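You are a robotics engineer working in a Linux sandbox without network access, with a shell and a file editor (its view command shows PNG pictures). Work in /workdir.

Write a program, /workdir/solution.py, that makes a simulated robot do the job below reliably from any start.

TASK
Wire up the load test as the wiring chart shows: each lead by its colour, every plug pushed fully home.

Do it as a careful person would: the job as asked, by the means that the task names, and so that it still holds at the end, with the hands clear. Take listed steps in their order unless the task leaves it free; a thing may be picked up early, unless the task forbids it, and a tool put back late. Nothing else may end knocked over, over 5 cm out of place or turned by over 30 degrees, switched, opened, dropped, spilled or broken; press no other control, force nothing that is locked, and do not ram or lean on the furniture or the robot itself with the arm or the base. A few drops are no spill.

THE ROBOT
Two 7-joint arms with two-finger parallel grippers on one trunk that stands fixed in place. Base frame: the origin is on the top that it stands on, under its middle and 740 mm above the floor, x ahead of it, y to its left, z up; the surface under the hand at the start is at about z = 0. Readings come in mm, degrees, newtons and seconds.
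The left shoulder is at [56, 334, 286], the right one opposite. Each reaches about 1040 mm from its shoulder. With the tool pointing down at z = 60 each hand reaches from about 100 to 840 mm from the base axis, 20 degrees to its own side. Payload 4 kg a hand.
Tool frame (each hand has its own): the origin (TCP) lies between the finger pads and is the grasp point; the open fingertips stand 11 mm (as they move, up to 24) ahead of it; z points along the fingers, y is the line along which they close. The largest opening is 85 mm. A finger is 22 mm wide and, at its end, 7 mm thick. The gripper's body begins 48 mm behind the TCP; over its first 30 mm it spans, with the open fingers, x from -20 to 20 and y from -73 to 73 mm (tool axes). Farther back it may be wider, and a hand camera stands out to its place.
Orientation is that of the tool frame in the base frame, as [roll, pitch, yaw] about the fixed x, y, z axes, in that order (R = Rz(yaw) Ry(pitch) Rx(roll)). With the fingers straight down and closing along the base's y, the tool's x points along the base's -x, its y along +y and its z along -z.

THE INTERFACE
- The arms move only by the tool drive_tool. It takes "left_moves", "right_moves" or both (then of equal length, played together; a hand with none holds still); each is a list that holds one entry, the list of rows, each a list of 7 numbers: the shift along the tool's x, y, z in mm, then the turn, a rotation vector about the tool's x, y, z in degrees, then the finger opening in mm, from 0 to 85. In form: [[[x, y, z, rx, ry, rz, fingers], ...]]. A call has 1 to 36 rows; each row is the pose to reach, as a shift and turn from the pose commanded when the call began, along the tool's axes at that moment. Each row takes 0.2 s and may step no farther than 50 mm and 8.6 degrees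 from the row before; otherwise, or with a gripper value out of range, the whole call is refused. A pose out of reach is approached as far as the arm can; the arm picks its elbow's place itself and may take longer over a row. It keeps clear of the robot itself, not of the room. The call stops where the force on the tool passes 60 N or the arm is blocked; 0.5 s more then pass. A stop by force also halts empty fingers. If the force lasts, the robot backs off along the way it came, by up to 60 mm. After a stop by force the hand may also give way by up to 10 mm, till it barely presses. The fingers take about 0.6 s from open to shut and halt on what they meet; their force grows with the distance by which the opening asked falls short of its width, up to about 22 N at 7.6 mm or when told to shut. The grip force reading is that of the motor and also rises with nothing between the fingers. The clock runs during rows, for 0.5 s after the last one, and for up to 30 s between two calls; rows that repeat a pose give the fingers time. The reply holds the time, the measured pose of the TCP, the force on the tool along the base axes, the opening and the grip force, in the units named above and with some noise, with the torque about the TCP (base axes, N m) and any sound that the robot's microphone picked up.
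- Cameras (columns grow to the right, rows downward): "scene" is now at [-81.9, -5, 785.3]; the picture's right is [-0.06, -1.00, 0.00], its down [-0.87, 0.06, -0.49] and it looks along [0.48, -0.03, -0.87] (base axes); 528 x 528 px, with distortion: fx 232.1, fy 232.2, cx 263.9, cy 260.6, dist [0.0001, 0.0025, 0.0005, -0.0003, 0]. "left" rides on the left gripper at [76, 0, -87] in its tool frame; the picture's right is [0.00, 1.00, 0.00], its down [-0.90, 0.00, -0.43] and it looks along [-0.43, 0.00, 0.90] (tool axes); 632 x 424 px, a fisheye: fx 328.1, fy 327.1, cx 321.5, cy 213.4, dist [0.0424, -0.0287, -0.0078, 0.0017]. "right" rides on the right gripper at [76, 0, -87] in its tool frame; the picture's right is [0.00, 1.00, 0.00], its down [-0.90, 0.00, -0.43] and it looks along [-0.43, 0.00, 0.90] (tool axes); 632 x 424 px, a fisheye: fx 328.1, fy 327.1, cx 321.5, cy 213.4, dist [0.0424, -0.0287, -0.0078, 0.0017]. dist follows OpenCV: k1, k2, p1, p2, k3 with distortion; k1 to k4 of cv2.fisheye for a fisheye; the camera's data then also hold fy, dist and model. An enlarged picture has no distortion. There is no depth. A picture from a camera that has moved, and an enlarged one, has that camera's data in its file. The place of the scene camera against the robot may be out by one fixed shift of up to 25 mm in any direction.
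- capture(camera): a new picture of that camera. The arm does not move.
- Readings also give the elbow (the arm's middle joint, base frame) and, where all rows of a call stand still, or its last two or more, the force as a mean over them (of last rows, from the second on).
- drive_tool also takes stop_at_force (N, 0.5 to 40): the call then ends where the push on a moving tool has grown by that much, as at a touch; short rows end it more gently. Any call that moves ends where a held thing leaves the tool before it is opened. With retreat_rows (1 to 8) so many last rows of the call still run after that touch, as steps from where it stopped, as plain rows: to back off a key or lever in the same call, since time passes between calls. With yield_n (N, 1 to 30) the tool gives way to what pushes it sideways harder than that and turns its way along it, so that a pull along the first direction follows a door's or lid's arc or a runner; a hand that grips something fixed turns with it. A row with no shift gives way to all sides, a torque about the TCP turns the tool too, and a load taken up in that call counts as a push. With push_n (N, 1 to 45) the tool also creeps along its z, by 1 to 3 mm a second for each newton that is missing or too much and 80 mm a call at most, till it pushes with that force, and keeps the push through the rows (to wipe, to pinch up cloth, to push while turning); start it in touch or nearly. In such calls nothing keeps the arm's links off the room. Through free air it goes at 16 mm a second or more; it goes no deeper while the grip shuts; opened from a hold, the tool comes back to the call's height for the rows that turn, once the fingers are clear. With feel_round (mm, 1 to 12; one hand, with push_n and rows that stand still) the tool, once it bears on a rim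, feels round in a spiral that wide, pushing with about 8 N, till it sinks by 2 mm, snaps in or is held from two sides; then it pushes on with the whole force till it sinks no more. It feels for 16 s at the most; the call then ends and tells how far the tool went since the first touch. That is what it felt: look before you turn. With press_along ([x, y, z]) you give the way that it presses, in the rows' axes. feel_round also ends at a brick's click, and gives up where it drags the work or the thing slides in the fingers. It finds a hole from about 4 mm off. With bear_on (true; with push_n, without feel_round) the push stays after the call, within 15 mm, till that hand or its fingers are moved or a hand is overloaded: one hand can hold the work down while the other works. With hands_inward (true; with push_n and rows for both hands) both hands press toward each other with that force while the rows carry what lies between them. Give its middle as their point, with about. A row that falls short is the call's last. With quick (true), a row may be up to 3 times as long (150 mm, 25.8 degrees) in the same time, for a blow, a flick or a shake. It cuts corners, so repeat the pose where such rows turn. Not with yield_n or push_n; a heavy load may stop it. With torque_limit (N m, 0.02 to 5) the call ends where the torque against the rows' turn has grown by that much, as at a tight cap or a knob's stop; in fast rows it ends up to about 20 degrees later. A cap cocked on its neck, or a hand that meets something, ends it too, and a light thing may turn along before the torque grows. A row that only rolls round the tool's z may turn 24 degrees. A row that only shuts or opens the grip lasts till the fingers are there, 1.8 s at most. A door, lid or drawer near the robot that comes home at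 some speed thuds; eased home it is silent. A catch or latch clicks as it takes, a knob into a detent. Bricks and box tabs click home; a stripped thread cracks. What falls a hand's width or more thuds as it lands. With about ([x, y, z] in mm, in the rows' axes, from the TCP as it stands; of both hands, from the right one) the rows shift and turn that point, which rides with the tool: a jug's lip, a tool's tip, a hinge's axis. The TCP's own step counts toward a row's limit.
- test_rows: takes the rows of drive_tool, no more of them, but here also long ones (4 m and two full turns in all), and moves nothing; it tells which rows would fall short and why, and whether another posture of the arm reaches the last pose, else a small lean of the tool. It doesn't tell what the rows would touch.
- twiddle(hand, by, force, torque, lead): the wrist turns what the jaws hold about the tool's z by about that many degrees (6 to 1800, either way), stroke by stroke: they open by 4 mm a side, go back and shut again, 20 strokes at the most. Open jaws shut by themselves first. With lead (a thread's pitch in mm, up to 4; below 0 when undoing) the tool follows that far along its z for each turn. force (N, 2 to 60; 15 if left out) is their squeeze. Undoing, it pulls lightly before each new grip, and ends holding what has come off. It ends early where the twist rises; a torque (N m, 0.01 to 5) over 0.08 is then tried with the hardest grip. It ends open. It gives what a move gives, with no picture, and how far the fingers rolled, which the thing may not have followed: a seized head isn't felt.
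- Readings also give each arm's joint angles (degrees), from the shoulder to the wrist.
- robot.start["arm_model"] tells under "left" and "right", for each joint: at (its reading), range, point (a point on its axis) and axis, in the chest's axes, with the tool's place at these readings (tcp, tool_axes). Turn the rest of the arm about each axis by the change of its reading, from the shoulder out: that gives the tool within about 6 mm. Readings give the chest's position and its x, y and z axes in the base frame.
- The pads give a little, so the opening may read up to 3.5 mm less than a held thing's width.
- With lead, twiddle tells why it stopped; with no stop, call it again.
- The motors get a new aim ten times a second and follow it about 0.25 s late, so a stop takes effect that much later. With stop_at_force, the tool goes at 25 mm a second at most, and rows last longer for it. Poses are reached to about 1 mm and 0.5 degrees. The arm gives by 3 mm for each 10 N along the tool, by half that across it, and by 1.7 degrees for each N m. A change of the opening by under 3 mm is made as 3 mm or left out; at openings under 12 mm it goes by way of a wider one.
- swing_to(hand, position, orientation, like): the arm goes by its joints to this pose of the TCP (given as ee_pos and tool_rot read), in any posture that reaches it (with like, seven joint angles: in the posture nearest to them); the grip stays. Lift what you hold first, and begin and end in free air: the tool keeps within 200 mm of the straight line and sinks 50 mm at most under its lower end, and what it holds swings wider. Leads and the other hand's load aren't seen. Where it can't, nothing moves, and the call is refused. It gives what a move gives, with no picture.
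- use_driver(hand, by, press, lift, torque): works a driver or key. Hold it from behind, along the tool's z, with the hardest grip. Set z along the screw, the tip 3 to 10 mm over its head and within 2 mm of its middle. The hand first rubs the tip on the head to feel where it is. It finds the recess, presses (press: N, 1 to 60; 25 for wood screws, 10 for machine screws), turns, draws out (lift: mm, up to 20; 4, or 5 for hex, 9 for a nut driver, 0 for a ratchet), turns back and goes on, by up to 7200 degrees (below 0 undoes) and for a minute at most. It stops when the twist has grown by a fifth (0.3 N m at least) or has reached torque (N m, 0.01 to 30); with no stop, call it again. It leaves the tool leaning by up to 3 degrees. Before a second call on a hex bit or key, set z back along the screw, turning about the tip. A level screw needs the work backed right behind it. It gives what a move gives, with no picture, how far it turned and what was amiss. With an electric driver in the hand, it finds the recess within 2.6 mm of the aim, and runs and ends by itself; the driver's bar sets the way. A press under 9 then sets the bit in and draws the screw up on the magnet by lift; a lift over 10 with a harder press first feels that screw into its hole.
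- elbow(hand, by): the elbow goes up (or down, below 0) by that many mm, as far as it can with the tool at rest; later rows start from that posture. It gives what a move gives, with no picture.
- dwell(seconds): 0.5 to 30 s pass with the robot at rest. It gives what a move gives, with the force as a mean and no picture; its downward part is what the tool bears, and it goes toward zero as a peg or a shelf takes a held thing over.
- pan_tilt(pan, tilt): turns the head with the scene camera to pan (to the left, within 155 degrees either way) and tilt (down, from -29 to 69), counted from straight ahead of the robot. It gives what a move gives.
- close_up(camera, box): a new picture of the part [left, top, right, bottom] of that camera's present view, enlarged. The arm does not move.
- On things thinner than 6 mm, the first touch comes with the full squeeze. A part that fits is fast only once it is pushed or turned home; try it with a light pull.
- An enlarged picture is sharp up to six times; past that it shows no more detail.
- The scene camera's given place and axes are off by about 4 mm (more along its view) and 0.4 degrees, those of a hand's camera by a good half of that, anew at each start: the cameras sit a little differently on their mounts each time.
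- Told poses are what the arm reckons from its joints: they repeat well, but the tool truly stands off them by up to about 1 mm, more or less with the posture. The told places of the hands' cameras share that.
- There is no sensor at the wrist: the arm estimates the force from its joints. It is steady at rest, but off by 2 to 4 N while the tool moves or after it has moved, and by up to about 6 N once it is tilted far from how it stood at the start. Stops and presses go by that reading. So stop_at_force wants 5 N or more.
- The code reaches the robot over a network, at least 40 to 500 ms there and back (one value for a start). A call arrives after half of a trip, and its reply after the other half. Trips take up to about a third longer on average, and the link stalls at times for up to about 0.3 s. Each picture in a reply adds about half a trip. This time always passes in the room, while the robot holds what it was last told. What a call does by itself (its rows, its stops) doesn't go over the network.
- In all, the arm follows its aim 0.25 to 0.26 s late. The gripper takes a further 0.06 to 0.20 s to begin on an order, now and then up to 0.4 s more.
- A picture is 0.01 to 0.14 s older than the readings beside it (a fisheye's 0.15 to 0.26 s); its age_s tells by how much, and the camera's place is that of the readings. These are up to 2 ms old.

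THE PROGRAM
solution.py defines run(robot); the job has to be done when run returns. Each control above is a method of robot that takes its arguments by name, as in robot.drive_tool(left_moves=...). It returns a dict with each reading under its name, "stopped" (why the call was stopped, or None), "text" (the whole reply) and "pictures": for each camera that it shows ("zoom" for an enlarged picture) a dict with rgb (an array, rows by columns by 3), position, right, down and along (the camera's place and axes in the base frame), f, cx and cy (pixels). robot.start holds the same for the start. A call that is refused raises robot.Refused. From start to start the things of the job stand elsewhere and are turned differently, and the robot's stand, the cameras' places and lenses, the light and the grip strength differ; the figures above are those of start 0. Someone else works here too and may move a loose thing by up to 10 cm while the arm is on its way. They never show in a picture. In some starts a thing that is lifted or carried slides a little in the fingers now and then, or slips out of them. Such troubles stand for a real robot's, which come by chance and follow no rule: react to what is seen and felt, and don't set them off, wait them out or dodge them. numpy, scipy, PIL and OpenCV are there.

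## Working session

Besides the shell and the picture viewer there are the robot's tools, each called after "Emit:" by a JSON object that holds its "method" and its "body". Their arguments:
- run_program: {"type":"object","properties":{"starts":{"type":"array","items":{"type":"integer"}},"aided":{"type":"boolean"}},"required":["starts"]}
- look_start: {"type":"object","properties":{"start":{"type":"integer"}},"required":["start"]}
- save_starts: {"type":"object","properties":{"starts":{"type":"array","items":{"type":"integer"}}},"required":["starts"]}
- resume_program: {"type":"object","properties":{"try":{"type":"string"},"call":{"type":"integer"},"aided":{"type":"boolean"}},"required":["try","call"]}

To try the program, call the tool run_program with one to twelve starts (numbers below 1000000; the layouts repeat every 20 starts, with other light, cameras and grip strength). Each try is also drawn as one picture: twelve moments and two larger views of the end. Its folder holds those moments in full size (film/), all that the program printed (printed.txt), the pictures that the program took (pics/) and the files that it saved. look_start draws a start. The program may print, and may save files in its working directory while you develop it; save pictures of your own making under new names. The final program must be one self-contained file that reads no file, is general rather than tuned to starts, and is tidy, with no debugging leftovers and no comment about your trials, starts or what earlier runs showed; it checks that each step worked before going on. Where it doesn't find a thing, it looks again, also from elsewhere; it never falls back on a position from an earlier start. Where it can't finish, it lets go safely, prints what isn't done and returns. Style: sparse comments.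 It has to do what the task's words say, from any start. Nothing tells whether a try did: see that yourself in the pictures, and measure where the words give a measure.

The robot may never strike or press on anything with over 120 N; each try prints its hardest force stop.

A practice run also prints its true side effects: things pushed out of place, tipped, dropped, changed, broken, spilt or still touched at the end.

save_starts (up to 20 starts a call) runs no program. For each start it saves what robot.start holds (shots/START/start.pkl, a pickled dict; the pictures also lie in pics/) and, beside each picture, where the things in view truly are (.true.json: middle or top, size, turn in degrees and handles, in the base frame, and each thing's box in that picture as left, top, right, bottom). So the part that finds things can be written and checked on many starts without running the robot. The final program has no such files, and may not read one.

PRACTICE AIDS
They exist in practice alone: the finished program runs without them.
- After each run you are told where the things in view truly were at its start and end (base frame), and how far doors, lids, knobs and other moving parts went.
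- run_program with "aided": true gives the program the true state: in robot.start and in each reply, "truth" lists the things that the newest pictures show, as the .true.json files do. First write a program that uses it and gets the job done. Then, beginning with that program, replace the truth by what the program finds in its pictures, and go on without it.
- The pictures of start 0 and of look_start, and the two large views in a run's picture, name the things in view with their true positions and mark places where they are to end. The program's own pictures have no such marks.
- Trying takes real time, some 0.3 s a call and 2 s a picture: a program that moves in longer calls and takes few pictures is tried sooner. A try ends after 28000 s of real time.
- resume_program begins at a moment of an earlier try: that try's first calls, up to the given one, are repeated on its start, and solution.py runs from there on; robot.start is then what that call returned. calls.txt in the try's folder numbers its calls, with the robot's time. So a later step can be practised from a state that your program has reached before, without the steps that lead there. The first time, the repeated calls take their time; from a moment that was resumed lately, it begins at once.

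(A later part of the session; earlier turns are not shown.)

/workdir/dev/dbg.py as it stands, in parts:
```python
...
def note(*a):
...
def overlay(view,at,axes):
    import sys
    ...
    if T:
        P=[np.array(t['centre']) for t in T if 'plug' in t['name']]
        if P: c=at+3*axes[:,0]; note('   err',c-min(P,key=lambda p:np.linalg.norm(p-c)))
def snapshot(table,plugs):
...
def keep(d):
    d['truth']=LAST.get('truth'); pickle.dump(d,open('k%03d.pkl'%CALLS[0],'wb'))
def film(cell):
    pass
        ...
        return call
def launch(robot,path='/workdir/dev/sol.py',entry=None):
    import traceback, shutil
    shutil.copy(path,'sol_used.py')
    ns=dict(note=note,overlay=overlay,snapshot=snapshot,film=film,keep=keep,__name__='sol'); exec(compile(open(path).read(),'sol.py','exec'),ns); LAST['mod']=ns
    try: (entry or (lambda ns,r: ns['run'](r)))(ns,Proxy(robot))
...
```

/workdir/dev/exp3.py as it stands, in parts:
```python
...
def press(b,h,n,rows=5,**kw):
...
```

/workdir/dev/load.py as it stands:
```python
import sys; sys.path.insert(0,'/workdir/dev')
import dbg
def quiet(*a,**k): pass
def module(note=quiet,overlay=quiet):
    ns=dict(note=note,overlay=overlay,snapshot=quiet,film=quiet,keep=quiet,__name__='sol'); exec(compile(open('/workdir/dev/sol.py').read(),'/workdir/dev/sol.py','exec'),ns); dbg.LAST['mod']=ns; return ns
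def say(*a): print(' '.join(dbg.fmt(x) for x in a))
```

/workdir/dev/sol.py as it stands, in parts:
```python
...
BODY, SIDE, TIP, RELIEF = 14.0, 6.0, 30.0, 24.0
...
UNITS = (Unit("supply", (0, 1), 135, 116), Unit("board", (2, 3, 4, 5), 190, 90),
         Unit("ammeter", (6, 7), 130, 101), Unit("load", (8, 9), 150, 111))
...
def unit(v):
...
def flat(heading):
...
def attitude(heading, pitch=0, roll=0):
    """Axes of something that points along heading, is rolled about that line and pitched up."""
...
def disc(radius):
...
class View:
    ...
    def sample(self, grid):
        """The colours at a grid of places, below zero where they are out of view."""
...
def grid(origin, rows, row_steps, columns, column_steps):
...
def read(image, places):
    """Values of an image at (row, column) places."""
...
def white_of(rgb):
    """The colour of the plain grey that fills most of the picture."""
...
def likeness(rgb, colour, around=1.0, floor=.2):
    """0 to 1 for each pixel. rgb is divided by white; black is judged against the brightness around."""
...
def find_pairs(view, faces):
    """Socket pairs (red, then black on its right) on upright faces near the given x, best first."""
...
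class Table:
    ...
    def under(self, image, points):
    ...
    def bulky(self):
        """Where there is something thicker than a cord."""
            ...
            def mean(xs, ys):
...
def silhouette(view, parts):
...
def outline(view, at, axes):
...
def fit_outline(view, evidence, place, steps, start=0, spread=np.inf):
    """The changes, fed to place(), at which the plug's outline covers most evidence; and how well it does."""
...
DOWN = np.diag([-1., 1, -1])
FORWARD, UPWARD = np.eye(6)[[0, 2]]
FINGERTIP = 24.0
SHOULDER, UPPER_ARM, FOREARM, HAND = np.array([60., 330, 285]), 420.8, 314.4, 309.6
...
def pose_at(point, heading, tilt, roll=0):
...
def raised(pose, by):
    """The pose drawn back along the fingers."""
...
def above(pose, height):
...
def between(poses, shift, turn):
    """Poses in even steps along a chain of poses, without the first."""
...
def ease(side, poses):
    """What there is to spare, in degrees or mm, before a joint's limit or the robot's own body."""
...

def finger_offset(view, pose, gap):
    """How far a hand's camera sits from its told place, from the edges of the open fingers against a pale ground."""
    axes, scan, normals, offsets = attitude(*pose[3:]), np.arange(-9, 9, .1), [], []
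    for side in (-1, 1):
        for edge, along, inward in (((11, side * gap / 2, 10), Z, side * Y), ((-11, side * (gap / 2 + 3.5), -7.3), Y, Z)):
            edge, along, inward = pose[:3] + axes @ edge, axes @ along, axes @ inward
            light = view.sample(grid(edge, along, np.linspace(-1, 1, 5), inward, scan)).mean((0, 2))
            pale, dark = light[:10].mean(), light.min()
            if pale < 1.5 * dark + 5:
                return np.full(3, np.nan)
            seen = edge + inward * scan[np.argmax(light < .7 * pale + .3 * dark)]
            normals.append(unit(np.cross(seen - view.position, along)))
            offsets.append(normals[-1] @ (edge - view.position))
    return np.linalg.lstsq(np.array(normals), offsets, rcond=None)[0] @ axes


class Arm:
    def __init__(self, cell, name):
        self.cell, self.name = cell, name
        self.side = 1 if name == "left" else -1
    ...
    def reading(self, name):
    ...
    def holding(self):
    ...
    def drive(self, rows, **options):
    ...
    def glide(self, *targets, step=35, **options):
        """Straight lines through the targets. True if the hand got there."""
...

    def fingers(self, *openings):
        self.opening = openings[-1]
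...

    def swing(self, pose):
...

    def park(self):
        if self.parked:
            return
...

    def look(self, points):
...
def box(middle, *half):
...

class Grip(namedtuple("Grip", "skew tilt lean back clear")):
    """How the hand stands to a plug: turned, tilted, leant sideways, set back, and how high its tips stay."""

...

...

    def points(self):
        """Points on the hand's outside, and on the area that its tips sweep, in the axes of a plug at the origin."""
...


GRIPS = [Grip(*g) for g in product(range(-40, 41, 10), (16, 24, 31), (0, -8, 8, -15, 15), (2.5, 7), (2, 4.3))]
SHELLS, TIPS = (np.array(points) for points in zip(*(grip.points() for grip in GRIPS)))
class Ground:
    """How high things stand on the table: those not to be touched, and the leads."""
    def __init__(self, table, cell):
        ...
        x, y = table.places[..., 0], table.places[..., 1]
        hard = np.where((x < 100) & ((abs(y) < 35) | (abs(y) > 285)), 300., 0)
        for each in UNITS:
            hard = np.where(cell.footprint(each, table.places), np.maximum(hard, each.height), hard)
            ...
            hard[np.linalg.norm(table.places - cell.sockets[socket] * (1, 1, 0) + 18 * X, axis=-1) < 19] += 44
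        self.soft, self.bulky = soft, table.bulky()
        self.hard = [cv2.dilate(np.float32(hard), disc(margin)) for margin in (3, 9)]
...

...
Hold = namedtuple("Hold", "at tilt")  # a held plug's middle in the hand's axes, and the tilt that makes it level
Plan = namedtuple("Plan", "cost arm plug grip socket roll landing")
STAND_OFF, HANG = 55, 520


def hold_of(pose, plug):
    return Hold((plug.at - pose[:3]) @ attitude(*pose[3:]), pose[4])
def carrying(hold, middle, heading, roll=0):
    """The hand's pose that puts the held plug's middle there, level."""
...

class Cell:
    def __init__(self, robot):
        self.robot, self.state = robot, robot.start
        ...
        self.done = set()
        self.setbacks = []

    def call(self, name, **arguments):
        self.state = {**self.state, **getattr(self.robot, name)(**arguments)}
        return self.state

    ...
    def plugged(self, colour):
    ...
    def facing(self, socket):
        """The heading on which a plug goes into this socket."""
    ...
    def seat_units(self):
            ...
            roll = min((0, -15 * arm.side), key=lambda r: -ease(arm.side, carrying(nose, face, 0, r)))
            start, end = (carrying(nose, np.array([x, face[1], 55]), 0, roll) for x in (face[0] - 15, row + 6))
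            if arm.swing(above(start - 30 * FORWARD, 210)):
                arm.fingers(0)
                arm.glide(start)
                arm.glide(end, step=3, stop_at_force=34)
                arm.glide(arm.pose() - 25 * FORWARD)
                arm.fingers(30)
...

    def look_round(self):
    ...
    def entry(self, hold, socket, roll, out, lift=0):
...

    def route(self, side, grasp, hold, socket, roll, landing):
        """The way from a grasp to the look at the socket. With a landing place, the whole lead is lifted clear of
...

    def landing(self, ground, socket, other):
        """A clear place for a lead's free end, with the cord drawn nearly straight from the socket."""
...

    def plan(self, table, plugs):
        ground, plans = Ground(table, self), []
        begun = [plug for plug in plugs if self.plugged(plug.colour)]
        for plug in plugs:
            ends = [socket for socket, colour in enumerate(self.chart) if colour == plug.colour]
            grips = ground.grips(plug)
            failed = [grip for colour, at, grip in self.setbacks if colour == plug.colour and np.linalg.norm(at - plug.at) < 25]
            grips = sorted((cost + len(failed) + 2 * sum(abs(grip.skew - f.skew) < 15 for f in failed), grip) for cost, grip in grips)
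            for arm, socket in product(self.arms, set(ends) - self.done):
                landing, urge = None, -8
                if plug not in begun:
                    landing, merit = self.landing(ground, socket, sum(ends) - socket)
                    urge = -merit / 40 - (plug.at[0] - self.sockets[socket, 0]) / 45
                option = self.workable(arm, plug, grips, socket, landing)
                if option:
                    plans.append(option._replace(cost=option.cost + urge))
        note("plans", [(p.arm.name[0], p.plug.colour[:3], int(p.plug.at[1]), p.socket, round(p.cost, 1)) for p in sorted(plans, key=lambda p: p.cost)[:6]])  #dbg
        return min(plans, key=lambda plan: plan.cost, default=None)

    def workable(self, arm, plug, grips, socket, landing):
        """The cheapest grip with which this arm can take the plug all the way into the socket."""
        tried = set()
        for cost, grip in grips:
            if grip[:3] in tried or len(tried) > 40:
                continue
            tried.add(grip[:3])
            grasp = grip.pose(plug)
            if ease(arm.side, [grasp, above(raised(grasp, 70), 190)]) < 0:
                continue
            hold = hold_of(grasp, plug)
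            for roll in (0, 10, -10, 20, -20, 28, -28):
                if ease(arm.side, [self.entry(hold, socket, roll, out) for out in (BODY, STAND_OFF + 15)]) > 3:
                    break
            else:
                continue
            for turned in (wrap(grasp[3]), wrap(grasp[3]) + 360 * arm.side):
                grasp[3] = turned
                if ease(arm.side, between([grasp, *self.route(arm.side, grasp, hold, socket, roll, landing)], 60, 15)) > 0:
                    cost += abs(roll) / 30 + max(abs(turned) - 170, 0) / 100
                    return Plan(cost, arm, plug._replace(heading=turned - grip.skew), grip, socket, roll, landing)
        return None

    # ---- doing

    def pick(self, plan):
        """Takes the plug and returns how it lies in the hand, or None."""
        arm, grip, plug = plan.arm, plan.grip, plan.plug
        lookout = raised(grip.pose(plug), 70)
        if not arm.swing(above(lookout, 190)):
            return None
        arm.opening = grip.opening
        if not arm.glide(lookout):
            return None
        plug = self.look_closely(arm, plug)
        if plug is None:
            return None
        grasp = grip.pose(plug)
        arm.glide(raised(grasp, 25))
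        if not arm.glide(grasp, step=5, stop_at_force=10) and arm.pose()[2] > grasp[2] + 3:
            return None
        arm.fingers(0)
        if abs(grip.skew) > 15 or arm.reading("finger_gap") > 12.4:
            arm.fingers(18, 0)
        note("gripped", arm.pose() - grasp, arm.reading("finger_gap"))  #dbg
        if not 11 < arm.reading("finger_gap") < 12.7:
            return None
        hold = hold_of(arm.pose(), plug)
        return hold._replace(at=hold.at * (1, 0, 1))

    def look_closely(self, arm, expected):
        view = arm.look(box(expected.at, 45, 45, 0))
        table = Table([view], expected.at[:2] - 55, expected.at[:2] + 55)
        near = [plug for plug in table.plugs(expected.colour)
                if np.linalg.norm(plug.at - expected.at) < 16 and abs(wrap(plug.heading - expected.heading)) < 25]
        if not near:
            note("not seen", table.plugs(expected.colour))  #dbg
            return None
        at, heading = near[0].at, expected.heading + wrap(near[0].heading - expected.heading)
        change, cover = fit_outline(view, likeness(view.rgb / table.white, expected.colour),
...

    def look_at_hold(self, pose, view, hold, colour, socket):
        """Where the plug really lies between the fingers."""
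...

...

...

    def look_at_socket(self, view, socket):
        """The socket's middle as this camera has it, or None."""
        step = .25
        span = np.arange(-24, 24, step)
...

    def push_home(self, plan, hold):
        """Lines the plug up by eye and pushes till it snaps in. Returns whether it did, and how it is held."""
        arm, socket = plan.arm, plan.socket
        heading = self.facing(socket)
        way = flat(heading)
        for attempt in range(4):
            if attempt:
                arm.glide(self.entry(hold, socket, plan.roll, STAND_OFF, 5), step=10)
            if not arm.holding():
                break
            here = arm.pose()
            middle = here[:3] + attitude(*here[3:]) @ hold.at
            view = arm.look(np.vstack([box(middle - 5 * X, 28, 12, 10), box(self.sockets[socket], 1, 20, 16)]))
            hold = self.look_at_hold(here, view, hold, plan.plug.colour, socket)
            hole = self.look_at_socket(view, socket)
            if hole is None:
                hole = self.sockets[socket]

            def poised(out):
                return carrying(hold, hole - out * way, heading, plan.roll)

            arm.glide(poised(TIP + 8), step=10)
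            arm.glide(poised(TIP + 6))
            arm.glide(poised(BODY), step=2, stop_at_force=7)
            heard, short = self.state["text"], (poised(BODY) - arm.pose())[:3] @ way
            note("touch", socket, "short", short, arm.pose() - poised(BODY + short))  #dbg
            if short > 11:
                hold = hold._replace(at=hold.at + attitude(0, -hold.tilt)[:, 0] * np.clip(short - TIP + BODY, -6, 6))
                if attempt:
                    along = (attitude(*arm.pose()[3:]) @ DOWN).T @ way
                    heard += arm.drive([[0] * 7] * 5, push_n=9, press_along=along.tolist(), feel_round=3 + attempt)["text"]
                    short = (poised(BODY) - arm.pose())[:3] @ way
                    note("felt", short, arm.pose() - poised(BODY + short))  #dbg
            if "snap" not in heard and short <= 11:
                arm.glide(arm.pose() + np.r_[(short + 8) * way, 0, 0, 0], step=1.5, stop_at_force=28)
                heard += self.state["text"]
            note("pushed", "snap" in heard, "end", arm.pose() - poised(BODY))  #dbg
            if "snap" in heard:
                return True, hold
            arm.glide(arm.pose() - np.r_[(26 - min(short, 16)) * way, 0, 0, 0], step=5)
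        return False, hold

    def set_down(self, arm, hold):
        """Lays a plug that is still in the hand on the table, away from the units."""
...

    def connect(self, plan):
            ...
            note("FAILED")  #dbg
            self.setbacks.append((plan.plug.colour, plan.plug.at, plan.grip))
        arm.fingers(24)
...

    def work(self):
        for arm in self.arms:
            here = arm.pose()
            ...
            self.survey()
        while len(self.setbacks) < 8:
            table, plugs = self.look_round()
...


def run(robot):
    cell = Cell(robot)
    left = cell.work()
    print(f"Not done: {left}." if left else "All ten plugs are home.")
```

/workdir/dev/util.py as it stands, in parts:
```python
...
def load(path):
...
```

View /workdir/dev/v.png

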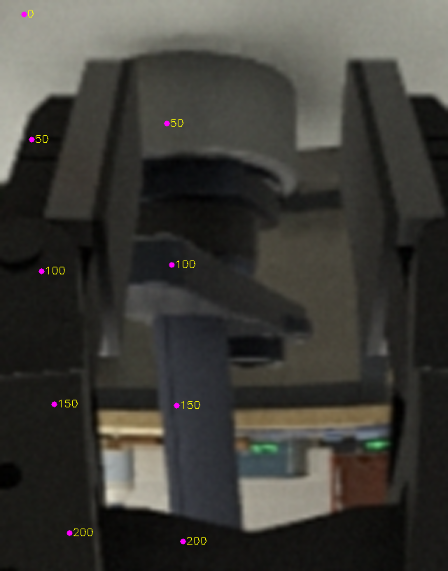

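```bash
cd /workdir; cp dev/sol.py dev/sol_v1.py; python - <<'E'
s=open('dev/sol.py').read()
def sub(a,b,new):
    global s
    i=s.index(a); j=s.index(b,i); s=s[:i]+new+s[j:]
def rep(a,b):
    global s
    assert s.count(a)==1,(a,s.count(a)); s=s.replace(a,b)

sub("def finger_offset","class Arm:",'''def finger_offset(view, pose, gap):
    """How far a hand's camera sits from its told place, from the edges of the open fingers against a pale ground."""
    axes, scan, normals, offsets = attitude(*pose[3:]), np.arange(-9, 9, .1), [], []
    for side in (-1, 1):
        for edge, along, inward, half in (((11, side * gap / 2, 10), Z, side * Y, 1),
                                          ((-11, side * (gap / 2 + 3.5), -7.3), Y, Z, 8)):
            edge, along, inward = pose[:3] + axes @ edge, axes @ along, axes @ inward
            light = view.sample(grid(edge, along, np.linspace(-half, half, 17), inward, scan)).mean(-1)
            light = np.percentile(light, 15, axis=0)
            pale, dark = light[:10].mean(), light.min()
            if pale < 1.5 * dark + 5:
                return np.full(3, np.nan)
            seen = edge + inward * scan[np.argmax(light < .7 * pale + .3 * dark)]
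            normals.append(unit(np.cross(seen - view.position, along)))
            offsets.append(normals[-1] @ (edge - view.position))
    return np.linalg.lstsq(np.array(normals), offsets, rcond=None)[0] @ axes


''')
rep('''    def fingers(self, *openings):''','''    def press(self, shift, force):
        """Moves by shift or till that force is met. The arm is springy, so what strain is left is taken back."""
        aim = self.pose() + np.r_[shift, 0, 0, 0]
        self.glide(aim, step=max(2, np.linalg.norm(shift) / 26), stop_at_force=force)
        if not self.cell.state["stopped"] and np.linalg.norm((aim - self.pose())[:3]) > 2:
            self.glide(2 * self.pose() - aim, step=10)

    def fingers(self, *openings):''')
rep('''    def park(self):
''','''    def reach(self, pose):
        """Swings to a pose in free air, if need be by way of the middle of the bench."""
        return self.swing(pose) or self.swing(np.r_[300, pose[1] / 3, 330, pose[3:]]) and self.glide(pose)

    def park(self):
''')
sub("class Grip(","    def points(self):",'''class Grip(namedtuple("Grip", "skew tilt back clear")):
    """How the hand stands to a plug: turned, tilted, set back, and how high its tips stay."""

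    @property
    def opening(self):
        return 23 + .35 * abs(self.skew)

    @property
    def cost(self):
        return 1.5 * (self.skew / 35) ** 2 + (self.tilt - 11) / 25 + .8 * (self.clear > 3) + .5 * (self.back > 5)

    def pose(self, plug):
        heading = plug.heading + self.skew
        axes = attitude(heading, self.tilt)
        tip = plug.at - self.back * flat(heading) + axes[:, 2] * (self.clear + 11 * axes[2, 0] - SIDE) / axes[2, 2]
        return pose_at(tip + FINGERTIP * axes[:, 2], heading, self.tilt)

''')
rep("product(range(-40, 41, 10), (16, 24, 31), (0, -8, 8, -15, 15), (2.5, 7), (2, 4.3))","product(range(-40, 41, 10), (11, 17, 24), (2.5, 6), (.5, 4.2))")
rep('''        hard = np.where((x < 100) & ((abs(y) < 35) | (abs(y) > 285)), 300., 0)
''','''        hard = np.where((np.hypot(x, y) < 55) | (x < 75) & (abs(y) < 30), 125., 0)
        hard[(np.hypot(x, y) < 28) | (np.hypot(x - SHOULDER[0], abs(y) - SHOULDER[1]) < 50)] = 300
''')
rep("self.soft, self.bulky = soft, table.bulky()","self.soft, self.bulky = soft, table.bulky()")
rep('''Plan = namedtuple("Plan", "cost arm plug grip socket roll landing")
STAND_OFF, HANG = 55, 520
''','''Plan = namedtuple("Plan", "cost arm plug grip socket roll landing")
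Sweep = namedtuple("Sweep", "cost arm colour start end")
STAND_OFF, HANG = 55, 520
RIM = 12.5  # a plug that stops this far short of home stands on the socket's rim
''')
rep('''        self.setbacks = []

    def call(self, name, **arguments):
        self.state = {**self.state, **getattr(self.robot, name)(**arguments)}
''','''        self.setbacks, self.sweeps = [], []
        self.snapped = False

    def call(self, name, **arguments):
        self.state = {**self.state, **getattr(self.robot, name)(**arguments)}
        self.snapped |= "snap" in self.state["text"]
''')
rep('''            if arm.swing(above(start - 30 * FORWARD, 210)):
                arm.fingers(0)
                arm.glide(start)
                arm.glide(end, step=3, stop_at_force=34)
''','''            if arm.reach(above(start - 30 * FORWARD, 210)):
                arm.fingers(0)
                arm.glide(start)
                arm.press((end - start)[:3], 34)
''')
rep("for x in (face[0] - 15, row + 6))","for x in (face[0] - 15, row + 22))")
sub("    def route(self","    def landing(self",'''    def showing(self, hold, socket, roll):
        """The pose before the socket in which the hand's camera has only the table behind the held plug."""
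        return self.entry(hold._replace(tilt=5), socket, roll, STAND_OFF + 10, -4)

    def route(self, side, grasp, hold, socket, roll, landing):
        """The way from a grasp to the socket. With a landing place, the whole lead is lifted clear of the others
        on the way, and its free end set down there."""
        ready = self.showing(hold, socket, roll)
        way = [above(raised(grasp, 45), 90)]
        if landing is None:
            return way + [above(ready - 10 * FORWARD, 120), ready]
        high = pose_at((260, landing[1] / 2, HANG), 0, 26, -20 * side)
        down = carrying(hold, landing + (75, 0, 400), 0)
        return way + [high, down, above((down + ready) / 2, 310), above(ready - 10 * FORWARD, 130), ready]

''')
sub("    def plan(self","    def workable(self",'''    def plan(self, table, plugs):
        """What to do next: finish a lead that is begun, else start on one near the units while it is still free."""
        ground, plans = Ground(table, self), []
        for colour in {self.chart[socket] for socket in range(len(self.chart)) if socket not in self.done}:
            ends = [socket for socket, each in enumerate(self.chart) if each == colour]
            begun, loose, easiest = bool(self.plugged(colour)), [plug for plug in plugs if plug.colour == colour], np.inf
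            for plug in loose:
                failed = [grip for other, grip in self.setbacks
                          if other.colour == colour and np.linalg.norm(other.at - plug.at) < 25]
                grips = sorted((cost + sum(2 if abs(grip.skew - f.skew) < 15 else 1 for f in failed), grip)
                               for cost, grip in ground.grips(plug))
                for arm, socket in product(self.arms, set(ends) - self.done):
                    landing, urge = None, -8
                    if not begun:
                        landing, merit = self.landing(ground, socket, sum(ends) - socket)
                        urge = -merit / 40 - (plug.at[0] - self.sockets[socket, 0]) / 45
                    option = self.workable(arm, plug, grips, socket, landing)
                    if option:
                        easiest = min(easiest, option.cost)
                        plans.append(option._replace(cost=option.cost + urge))
            sweep = self.sweep_for(ground, colour, loose) if easiest > 3 else None
            if sweep:
                plans.append(sweep._replace(cost=(-6 if begun else -2) + 2.5 * self.sweeps.count(colour)))
        note("plans", [(p.arm.name[0], p.plug.colour[:3], int(p.plug.at[1]), p.socket, round(p.cost, 1)) if isinstance(p, Plan) else ("sweep", p.colour, p.cost) for p in sorted(plans, key=lambda p: p.cost)[:4]])  #dbg
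        return min(plans, key=lambda plan: plan.cost, default=None)

    def sweep_for(self, ground, colour, plugs):
        """A stroke of the fingertips over the table that draws a badly placed plug into the open by its cord."""
        table, row = ground.table, np.median(self.sockets[:, 0])
        lying = (table.maps[colour] > .6) & (ground.soft < 5) & ~cv2.dilate(np.uint8(ground.bulky), disc(12)).astype(bool)
        band = cv2.dilate(np.uint8(table.maps[colour] > .4), np.ones((21, 1), np.uint8))
        cord = table.places[lying & (np.roll(band, 12, 1) & np.roll(band, -12, 1) > 0)][::5] * (1, 1, 0)
        cord = cord[cord[:, 0] < row - 24]
        away = [np.linalg.norm(cord - plug.at, axis=1) for plug in plugs] or [-np.linalg.norm(cord - (row - 150, 0, 0), axis=1)]
        merit = -abs(np.min(away, axis=0) - 42 - 15 * self.sweeps.count(colour)) - .1 * cord[:, 0]
        for point in cord[np.argsort(-merit)][:150:3]:
            back = point[0] > row - 170
            corner = Hold(np.array([-11 if back else 11, 0, -FINGERTIP]), 30 if back else 0)
            start = carrying(corner, np.array([min(point[0] + (10 if back else -10), row - 21.5), point[1], 0]), 0)
            end = start + (-85 if back else 85) * FORWARD
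            path = between([above(start, 190), start, end, above(end, 190)], 20, 10)
            arm = max(self.arms, key=lambda arm: ease(arm.side, path))
            fingers = path[:, None, :3] + box((0, 0, 5), 0, 24, FINGERTIP + 5) @ attitude(*start[3:]).T
            if ease(arm.side, path) > 0 and (table.under(ground.hard[0], fingers) <= fingers[..., 2] + 1).all():
                return Sweep(0, arm, colour, start, end)
        return None

''')
rep('''        tried = set()
        for cost, grip in grips:
            if grip[:3] in tried or len(tried) > 40:
                continue
            tried.add(grip[:3])
''','''        tried = set()
        for cost, grip in grips:
            if grip[:2] in tried:
                continue
            tried.add(grip[:2])
''')
rep('''                if ease(arm.side, [self.entry(hold, socket, roll, out) for out in (BODY, STAND_OFF + 15)]) > 3:
''','''                poses = [self.entry(hold, socket, roll, out) for out in (BODY - 10, STAND_OFF)]
                if ease(arm.side, poses + [self.showing(hold, socket, roll)]) > 3:
''')
sub("    def pick(self","    def look_closely(self",'''    def pick(self, plan):
        """Takes the plug and returns how it lies in the hand, or None."""
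        arm, grip, plug = plan.arm, plan.grip, plan.plug
        lookout = raised(grip.pose(plug), 70)
        if not arm.reach(above(lookout, 190)):
            return None
        arm.opening = grip.opening
        if not arm.glide(lookout):
            return None
        plug = self.look_closely(arm, plug)
        if plug is None:
            return None
        grasp = grip.pose(plug)
        arm.glide(raised(grasp, 25))
        if not arm.glide(grasp, step=5, stop_at_force=10) and arm.pose()[2] > grasp[2] + 3:
            return None
        wanted = hold_of(grasp, plug)
        for _ in range(3):
            arm.fingers(0)
            if abs(grip.skew) > 15 or arm.reading("finger_gap") > 12.4:
                arm.fingers(18, 0)
            note("gripped", arm.pose() - grasp, arm.reading("finger_gap"))  #dbg
            if not 11 < arm.reading("finger_gap") < 12.7:
                return None
            hold = hold_of(arm.pose(), plug)
            hold = self.look_at_hold(arm, hold._replace(at=hold.at * (1, 0, 1)), plug.colour, lying=True)
            if hold is None or abs(hold.at[0] - wanted.at[0]) < 2.5:
                return hold
            plug = plug._replace(at=held(arm.pose(), hold))
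            arm.fingers(18)
            arm.glide(arm.pose() + np.r_[(hold.at[0] - wanted.at[0]) * flat(grasp[3]), 0, 0, 0])
        return None

''')
sub("    def look_at_hold(self","    def look_at_socket(self",'''    def look_at_hold(self, arm, hold, colour, lying=False):
        """Where the plug really is between the fingers, or None. One that lies on the table can only have slid."""
        pose = arm.pose()
        axes = attitude(*pose[3:])
        view = arm.look(held(pose, hold) + box(-4 * X, 30, 14, 10) @ (axes @ attitude(0, -hold.tilt)).T)
        keep(dict(pose=pose, picture=view.picture, position=view.position, hold=tuple(hold), colour=colour, lying=lying))  #dbg
        hold, cover = fit_hold(view, pose, hold, colour, lying)
        overlay(view, held(pose, hold), axes @ attitude(0, -hold.tilt))  #dbg
        return hold if cover > .3 else None

''')
rep('''class Cell:
''','''def held(pose, hold):
    return pose[:3] + attitude(*pose[3:]) @ hold.at


def fit_hold(view, pose, hold, colour, lying):
    axes, level = attitude(*pose[3:]), attitude(0, -hold.tilt)
    rgb = view.rgb / white_of(view.rgb[:len(view.rgb) // 3])
    pads = silhouette(view, [pose[:3] + box((0, y, 0), 11, 10, FINGERTIP) @ axes.T for y in (-15.7, 15.7)]) > 0
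    like = likeness(rgb, "black") * ~pads
    if colour == "black":
        evidence = np.float32(np.where(pads, 0, 3 * like - 2))
    else:
        like = np.maximum(like, likeness(rgb, colour))
        evidence = np.float32(np.where(pads, 1.5 * like - .5, 3 * like - 2))

    def moved(change):
        ahead, up, pitch = (change[0], 0, 0) if lying else change
        return Hold(hold.at + level @ (ahead, 0, up), hold.tilt + pitch)

    def place(change):
        return held(pose, moved(change)), axes @ attitude(0, -moved(change).tilt)

    starts = [(k,) for k in range(-10, 11)] if lying else [(.63 * k, .78 * k, p) for k in range(-8, 9) for p in range(-24, 25, 6)]
    start = max(starts, key=lambda c: evidence[outline(view, *place(c)) > 0].sum())
    change, cover = fit_outline(view, evidence, place, (1.5, 1.5, 3)[:len(start)], np.array(start), np.inf if lying else (.8, .8, 6))
    note("lying" if lying else "hold", change, cover)  #dbg
    return moved(change), cover


class Cell:
''')
sub("    def look_at_socket(self","        step = .25",'''    def look_at_socket(self, arm, socket):
        """The socket's middle as this hand's camera has it, or None."""
        view = arm.look(box(self.sockets[socket], 1, 26, 26))
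''')
sub("    def push_home(self","    def set_down(self",'''    def push_home(self, plan, hold):
        """Lines the plug up by eye and pushes till it snaps in. Returns whether it did, and how it is held."""
        arm, socket = plan.arm, plan.socket
        heading = self.facing(socket)
        way = flat(heading)
        for attempt in range(3):
            if attempt:
                arm.glide(self.showing(hold, socket, plan.roll), step=10)
            seen = self.look_at_hold(arm, hold, plan.plug.colour) if arm.holding() else None
            if seen is None or not (3 < seen.tilt < 36 and -4 < seen.at[0] < 11):
                break
            hold = seen
            arm.glide(self.entry(hold._replace(tilt=17), socket, plan.roll, STAND_OFF, 2), step=10)
            hole = self.look_at_socket(arm, socket)
            if hole is None:
                break

            def short():
                return (hole - held(arm.pose(), hold)) @ way - BODY

            for out in (TIP + 11, TIP + 8):
                arm.glide(carrying(hold, hole - out * way, heading, plan.roll), step=10)
            self.snapped = False
            arm.press(32 * way, 11)
            touch = short()
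            note("touch", socket, touch, held(arm.pose(), hold) - hole)  #dbg
            if touch > RIM:
                along = (attitude(*arm.pose()[3:]) @ DOWN).T @ way
                arm.drive([[0] * 7] * 5, push_n=9, press_along=along.tolist(), feel_round=5 + attempt)
                note("felt", short(), held(arm.pose(), hold) - hole)  #dbg
            for force in (24, 32, 40):
                if not self.snapped and short() < max(RIM, touch - 4) and arm.holding():
                    arm.press((force + 10) * way, force)
                    note("pushed", force, self.snapped, short())  #dbg
            if self.snapped:
                return True, hold
            stuck = short()
            arm.glide(arm.pose() - np.r_[(30 - min(stuck, 16)) * way, 0, 0, 0], step=5)
            if stuck > 9:  # The camera tells least about depth; the touch on the rim makes up for it.
                sight = unit(hold.at - arm.lens_at)
                hold = hold._replace(at=hold.at + sight * np.clip(stuck - TIP + BODY, -6, 6) / (sight @ attitude(0, -hold.tilt)[:, 0]))
        return False, hold

''')
rep("            self.setbacks.append((plan.plug.colour, plan.plug.at, plan.grip))","            self.setbacks.append((plan.plug, plan.grip))")
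rep('''    def work(self):
''','''    def sweep(self, plan):
        arm = plan.arm
        note("SWEEP", arm.name, plan.colour, plan.start, plan.end[0])  #dbg
        self.sweeps.append(plan.colour)
        arm.opening = 8
        if arm.reach(above(plan.start, 190)) and arm.glide(above(plan.start, plan.start[2] + 25)):
            arm.glide(plan.start, step=5, stop_at_force=8)
            arm.glide(plan.end, step=5, stop_at_force=9)
            arm.glide(arm.pose() + np.r_[.1 * (plan.start - plan.end)[:2], 40, 0, 0, 0])
        arm.fingers(24)
        arm.park()

    def prepare(self):
''')
sub("        while len(self.setbacks) < 8:","def run(robot)",'''        return None

    def wire(self):
        while True:
            checkpoint(self)  #dbg
            table, plugs = self.look_round()
            if len(self.done) == len(self.chart) or len(self.setbacks) + len(self.sweeps) >= 14:
                break
            plan = self.plan(table, plugs)
            if plan is None:
                break
            self.connect(plan) if isinstance(plan, Plan) else self.sweep(plan)
        return "; ".join(f"{self.chart[s]} lead not in the {each.name}" for each in UNITS for s in each.sockets if s not in self.done)


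''')
rep("    left = cell.work()","    left = cell.prepare() or cell.wire()")
open('dev/sol.py','w').write(s)

d=open('dev/dbg.py').read()
d=d.replace("def film(cell):","""def checkpoint(c):
    D={k:v for k,v in c.__dict__.items() if k not in('robot','arms','eye','state','setbacks')}
    D['setbacks']=[(tuple(p),tuple(g)) for p,g in c.setbacks]
    pickle.dump(dict(D=D,eye=(c.eye.picture,c.eye.position),state={k:v for k,v in c.state.items() if k not in('pictures','truth')},
        arms=[{k:v for k,v in a.__dict__.items() if k!='cell'} for a in c.arms]),open('c%03d.pkl'%CALLS[0],'wb'))
def restore(ns,robot,path):
    d=pickle.load(open(path,'rb')); c=object.__new__(ns['Cell']); c.__dict__.update(d['D']); c.robot=robot; c.state=d['state']
    c.setbacks=[(ns['Plug'](*p),ns['Grip'](*g)) for p,g in c.setbacks]
    c.eye=ns['View'](d['eye'][0]); c.eye.position=d['eye'][1]; c.arms=[]
    for a in d['arms']:
        arm=object.__new__(ns['Arm']); arm.__dict__.update(a); arm.cell=c; c.arms.append(arm)
    CALLS[0]=int(path[-7:-4]); return c
def film(cell):""").replace("film=film,keep=keep","film=film,keep=keep,checkpoint=checkpoint")
d=d.replace("note('   err',c-min(P,key=lambda p:np.linalg.norm(p-c)))","t=min((t for t in T if 'plug' in t['name']),key=lambda t:np.linalg.norm(t['centre']-c)); note('   err',c-t['centre'],'pitch',round(float(abs(np.degrees(np.arcsin(axes[2,0]))))),abs(90-t['tilt']))")
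open('dev/dbg.py','w').write(d)
l=open('dev/load.py').read().replace("keep=quiet","keep=quiet,checkpoint=quiet"); open('dev/load.py','w').write(l)
E
cat > solution.py <<'E'
import sys; sys.path.insert(0,'/workdir/dev')
import dbg
def run(robot): dbg.launch(robot)
E
python dev/t7.py | tail -8; cat dev/t5.py
```

```text
28 009 [-1.5 -0.78 -0.53] [0.00 0.00 -0.00]
29 008 [0.21 -0.70 1.1] [0.00 0.00 0.05]
29 009 [-3.3 1.6 5.3] [-0.10 -0.05 0.16]
30 008 [2.4 -1.4 -5.0] [0.00 0.00 -0.05]
30 009 [-3.3 3.3 0.35] [0.00 -0.00 -0.00]
31 008 [1.4 -4.0 1.2] [0.00 0.00 -0.00]
31 009 [2.8 0.66 -0.72] [-0.10 0.05 0.15]
[-0.23 0.34 0.26] [2.0 1.7 2.0] [-75.6 0.20 87.6]
import sys,glob,json,time,pickle; sys.path.insert(0,'dev')
from util import load as L
from load import *
globals().update({k:v for k,v in module(say).items() if not k.startswith('__')})
class R: pass
for s in map(int,sys.argv[1:]):
    d=f'runs/005_start{s}'; z=sorted(glob.glob(d+'/pics/*zoom.png'))
    r=R(); r.start=pickle.load(open(f'shots/{s%20}/start.pkl','rb')); c=Cell(r)
    hand=[]
    for p in [p for n in z[:2] for p in find_pairs(View(L(n)),(300,345,390))]:
        if all(np.linalg.norm(p[0]-o[0])>30 for o in hand): hand.append(p)
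    c.sockets=np.vstack(sorted(hand,key=lambda p:-p[0,1])); c.chart=('red','black','red','black','yellow','blue','yellow','green','green','blue')
    sh={20:(15.5,8.6,-20.2),21:(-14.7,.5,-17.4),22:(-1.7,13,-16.1),26:(2.7,-2.2,-8.9),27:(.1,-12.7,-19.3)}[s]
    V=[View(L(n),np.array(sh)) for n in z[-3:-1]]; c.eye=V[0]; c.overview=lambda:V
    t=time.time(); tb,P=c.look_round(); t1=time.time(); p=c.plan(tb,P); say(p[2:],t1-t,time.time()-t1)
    g=Ground(tb,c)
    for q in P: say(q.colour,q.at,g.grips(q)[:1])
```

```bash
cd /workdir; cat > dev/t5.py <<'E'
import sys,glob,json,time,pickle; sys.path.insert(0,'dev')
from util import load as L
from load import *
def nt(*a):
    if a[0]=='plans': say(*a)
globals().update({k:v for k,v in module(nt).items() if not k.startswith('__')})
class R: pass
for s in map(int,sys.argv[1:]):
    d=f'runs/005_start{s}'; z=sorted(glob.glob(d+'/pics/*zoom.png'))
    r=R(); r.start=pickle.load(open(f'shots/{s%20}/start.pkl','rb')); c=Cell(r)
    hand=[]
    for p in [p for n in z[:2] for p in find_pairs(View(L(n)),(300,345,390))]:
        if all(np.linalg.norm(p[0]-o[0])>30 for o in hand): hand.append(p)
    c.sockets=np.vstack(sorted(hand,key=lambda p:-p[0,1])); c.chart=('red','black','red','black','yellow','blue','yellow','green','green','blue')
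    V=[View(L(n)) for n in z[-3:-1]]
    sc=[p for v in V for p in find_pairs(v,(280,340,400))]; M=[];B=[]
    for p in sc:
        g=np.linalg.norm(c.sockets[::2]-p[0],axis=1); k=2*g.argmin()
        if g.min()<42:
            for j in(0,1): ray=unit(p[j]-V[0].position); A=np.eye(3)-np.outer(ray,ray); M.append(A); B.append(A@c.sockets[k+j])
    eye=np.linalg.lstsq(np.vstack(M),np.hstack(B),rcond=None)[0]
    for v in V: v.position=eye
    c.eye=V[0]; c.overview=lambda:V
    t=time.time(); tb,P=c.look_round(); t1=time.time(); print('==',s,len(P)); p=c.plan(tb,P); say('  ',p[2:],time.time()-t1)
E
python dev/t5.py 20 21 22 23 24 25 26 27 28 29 30 31 2>&1 | cut -c1-200
```

```text
== 20 10
plans ((r gre -200 7 0.90) (l blu 228 5 0.90) (l blu 228 9 1.1) (r gre -200 8 1.2))
   ((green [291.0 -200.0 6.0] -84.0 0.94) (0 11 2.5 0.50) 7 -10 [72.0 -220.4 0.00]) 2.5
== 21 10
plans ((sweep red -2.0) (r gre -209 7 1.5) (r bla -111 1 1.7) (l blu 124 5 1.7))
   (red [340.5 -97.0 26.3 0.00 30.0 0.00] [255.5 -97.0 26.3 0.00 30.0 0.00]) 2.0
== 22 10
plans ((sweep green -2.0) (r red -197 0 -0.20) (r red -197 2 0.70) (l blu 151 5 1.1))
   (green [329.5 136.0 26.3 0.00 30.0 0.00] [244.5 136.0 26.3 0.00 30.0 0.00]) 3.0
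== 23 10
plans ((r blu -286 5 0.70) (l blu -286 5 1.3) (l blu 142 5 1.4) (l blu -286 9 1.5))
   ((blue [297.0 -286.0 6.0] -84.0 0.90) (10 24 2.5 0.50) 5 0 [73.9 -196.0 0.00]) 2.4
== 24 10
plans ((l blu 118 5 1.4) (l blu 118 9 1.6) (r gre -202 7 1.7) (l red 316 2 1.8))
   ((blue [274.0 118.0 6.0] 84.0 0.90) (0 11 2.5 4.2) 5 0 [77.7 -197.2 0.00]) 4.2
== 25 10
plans ((r red -74 0 0.60) (r red -74 2 1.0) (r gre 270 7 1.9) (l gre 270 8 2.0))
   ((red [280.0 -74.0 6.0] -84.0 0.95) (0 11 2.5 0.50) 0 0 [72.2 109.0 0.00]) 4.3
== 26 10
plans ((sweep green -2.0) (l red 286 2 1.3) (r bla -267 1 1.5) (r red -141 0 1.6))
   (green [335.5 123.0 26.3 0.00 30.0 0.00] [250.5 123.0 26.3 0.00 30.0 0.00]) 3.0
== 27 10
plans ((sweep green -2.0) (l red 237 2 0.90) (r red -185 0 0.90) (r red -185 2 1.0))
   (green [322.5 54.0 26.3 0.00 30.0 0.00] [237.5 54.0 26.3 0.00 30.0 0.00]) 3.2
Traceback (most recent call last):
  File "/workdir/dev/t5.py", line 14, in <module>
    c.sockets=np.vstack(sorted(hand,key=lambda p:-p[0,1])); c.chart=('red','black','red','black','yellow','blue','yellow','green','green','blue')
              ~~~~~~~~~^^^^^^^^^^^^^^^^^^^^^^^^^^^^^^^^^^^
ValueError: need at least one array to concatenate
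```

```bash
cd /workdir; python - <<'E'
s=open('dev/sol.py').read()
s=s.replace('''        hold, cover = fit_hold(view, pose, hold, colour, lying)
''','''        prior = hold  #dbg
        hold, cover = fit_hold(view, pose, hold, colour, lying)
''').replace('''        return hold if cover > .3 else None
''','''        if cover <= .3: return prior  #dbg
        return hold if cover > .3 else None
''')
open('dev/sol.py','w').write(s)
E
cat > dev/brief.py <<'E'
import sys,re
for run in sys.argv[1:]:
    print('==',run.split('/')[-1]); line=''
    for l in open(run+'/log.txt'):
        n,k,*r=l.split(); r=' '.join(r) if r else ''
        nums=re.findall(r'-?\d+\.?\d*',r)
        if k=='PLAN':
            print(line); m=re.match(r'(\w)\w+ \((\w{3})\w* \[(\S+) (\S+) \S+ (\S+) \S+ \(([^)]*)\) (\d) (\S+) (\S)',r)
            line='%s %s %s(%.0f,%.0f,%.0f) [%s]>%s%s'%(n,m[1],m[2],float(m[3]),float(m[4]),float(m[5]),' '.join('%g'%float(x) for x in m[6].split()),m[7],'' if m[9]=='N' else 'H')
        elif k=='SWEEP': print(line); line='%s SWEEP %s'%(n,r[:32])
        elif k=='gripped' and not 11.6<float(nums[-1])<12.3: line+=' g'+nums[-1]
        elif k=='lying' and (abs(float(nums[0]))>1.5 or float(nums[-1])<.5): line+=' ly%.0f/%s'%(float(nums[0]),nums[-1])
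        elif k=='hold' and (max(abs(float(x)) for x in nums[:2])>1.5 or abs(float(nums[2]))>5 or float(nums[-1])<.5): line+=' h(%.0f,%.0f,%.0f)/%s'%(*map(float,nums[:3]),nums[-1])
        elif k=='touch': line+=' t%.0f'%float(nums[1])
        elif k=='felt': line+=' f%.0f'%float(nums[0])
        elif k=='pushed': line+=' p%s%s'%(nums[0],'+' if 'True' in r else ':%.0f'%float(nums[1]))
        elif k=='ring' and float(nums[-1])<.5: line+=' ring'+nums[-1]
        elif k=='check' and float(nums[1])<.5: line+=' check%s=%s'%(nums[0],nums[1])
        elif k in('FAILED','not','swing','Traceback','moved','search'): line+=' '+k
        elif k=='real': line+='\nreal '+r
    print(line)
E
```

```text
(no output)
```

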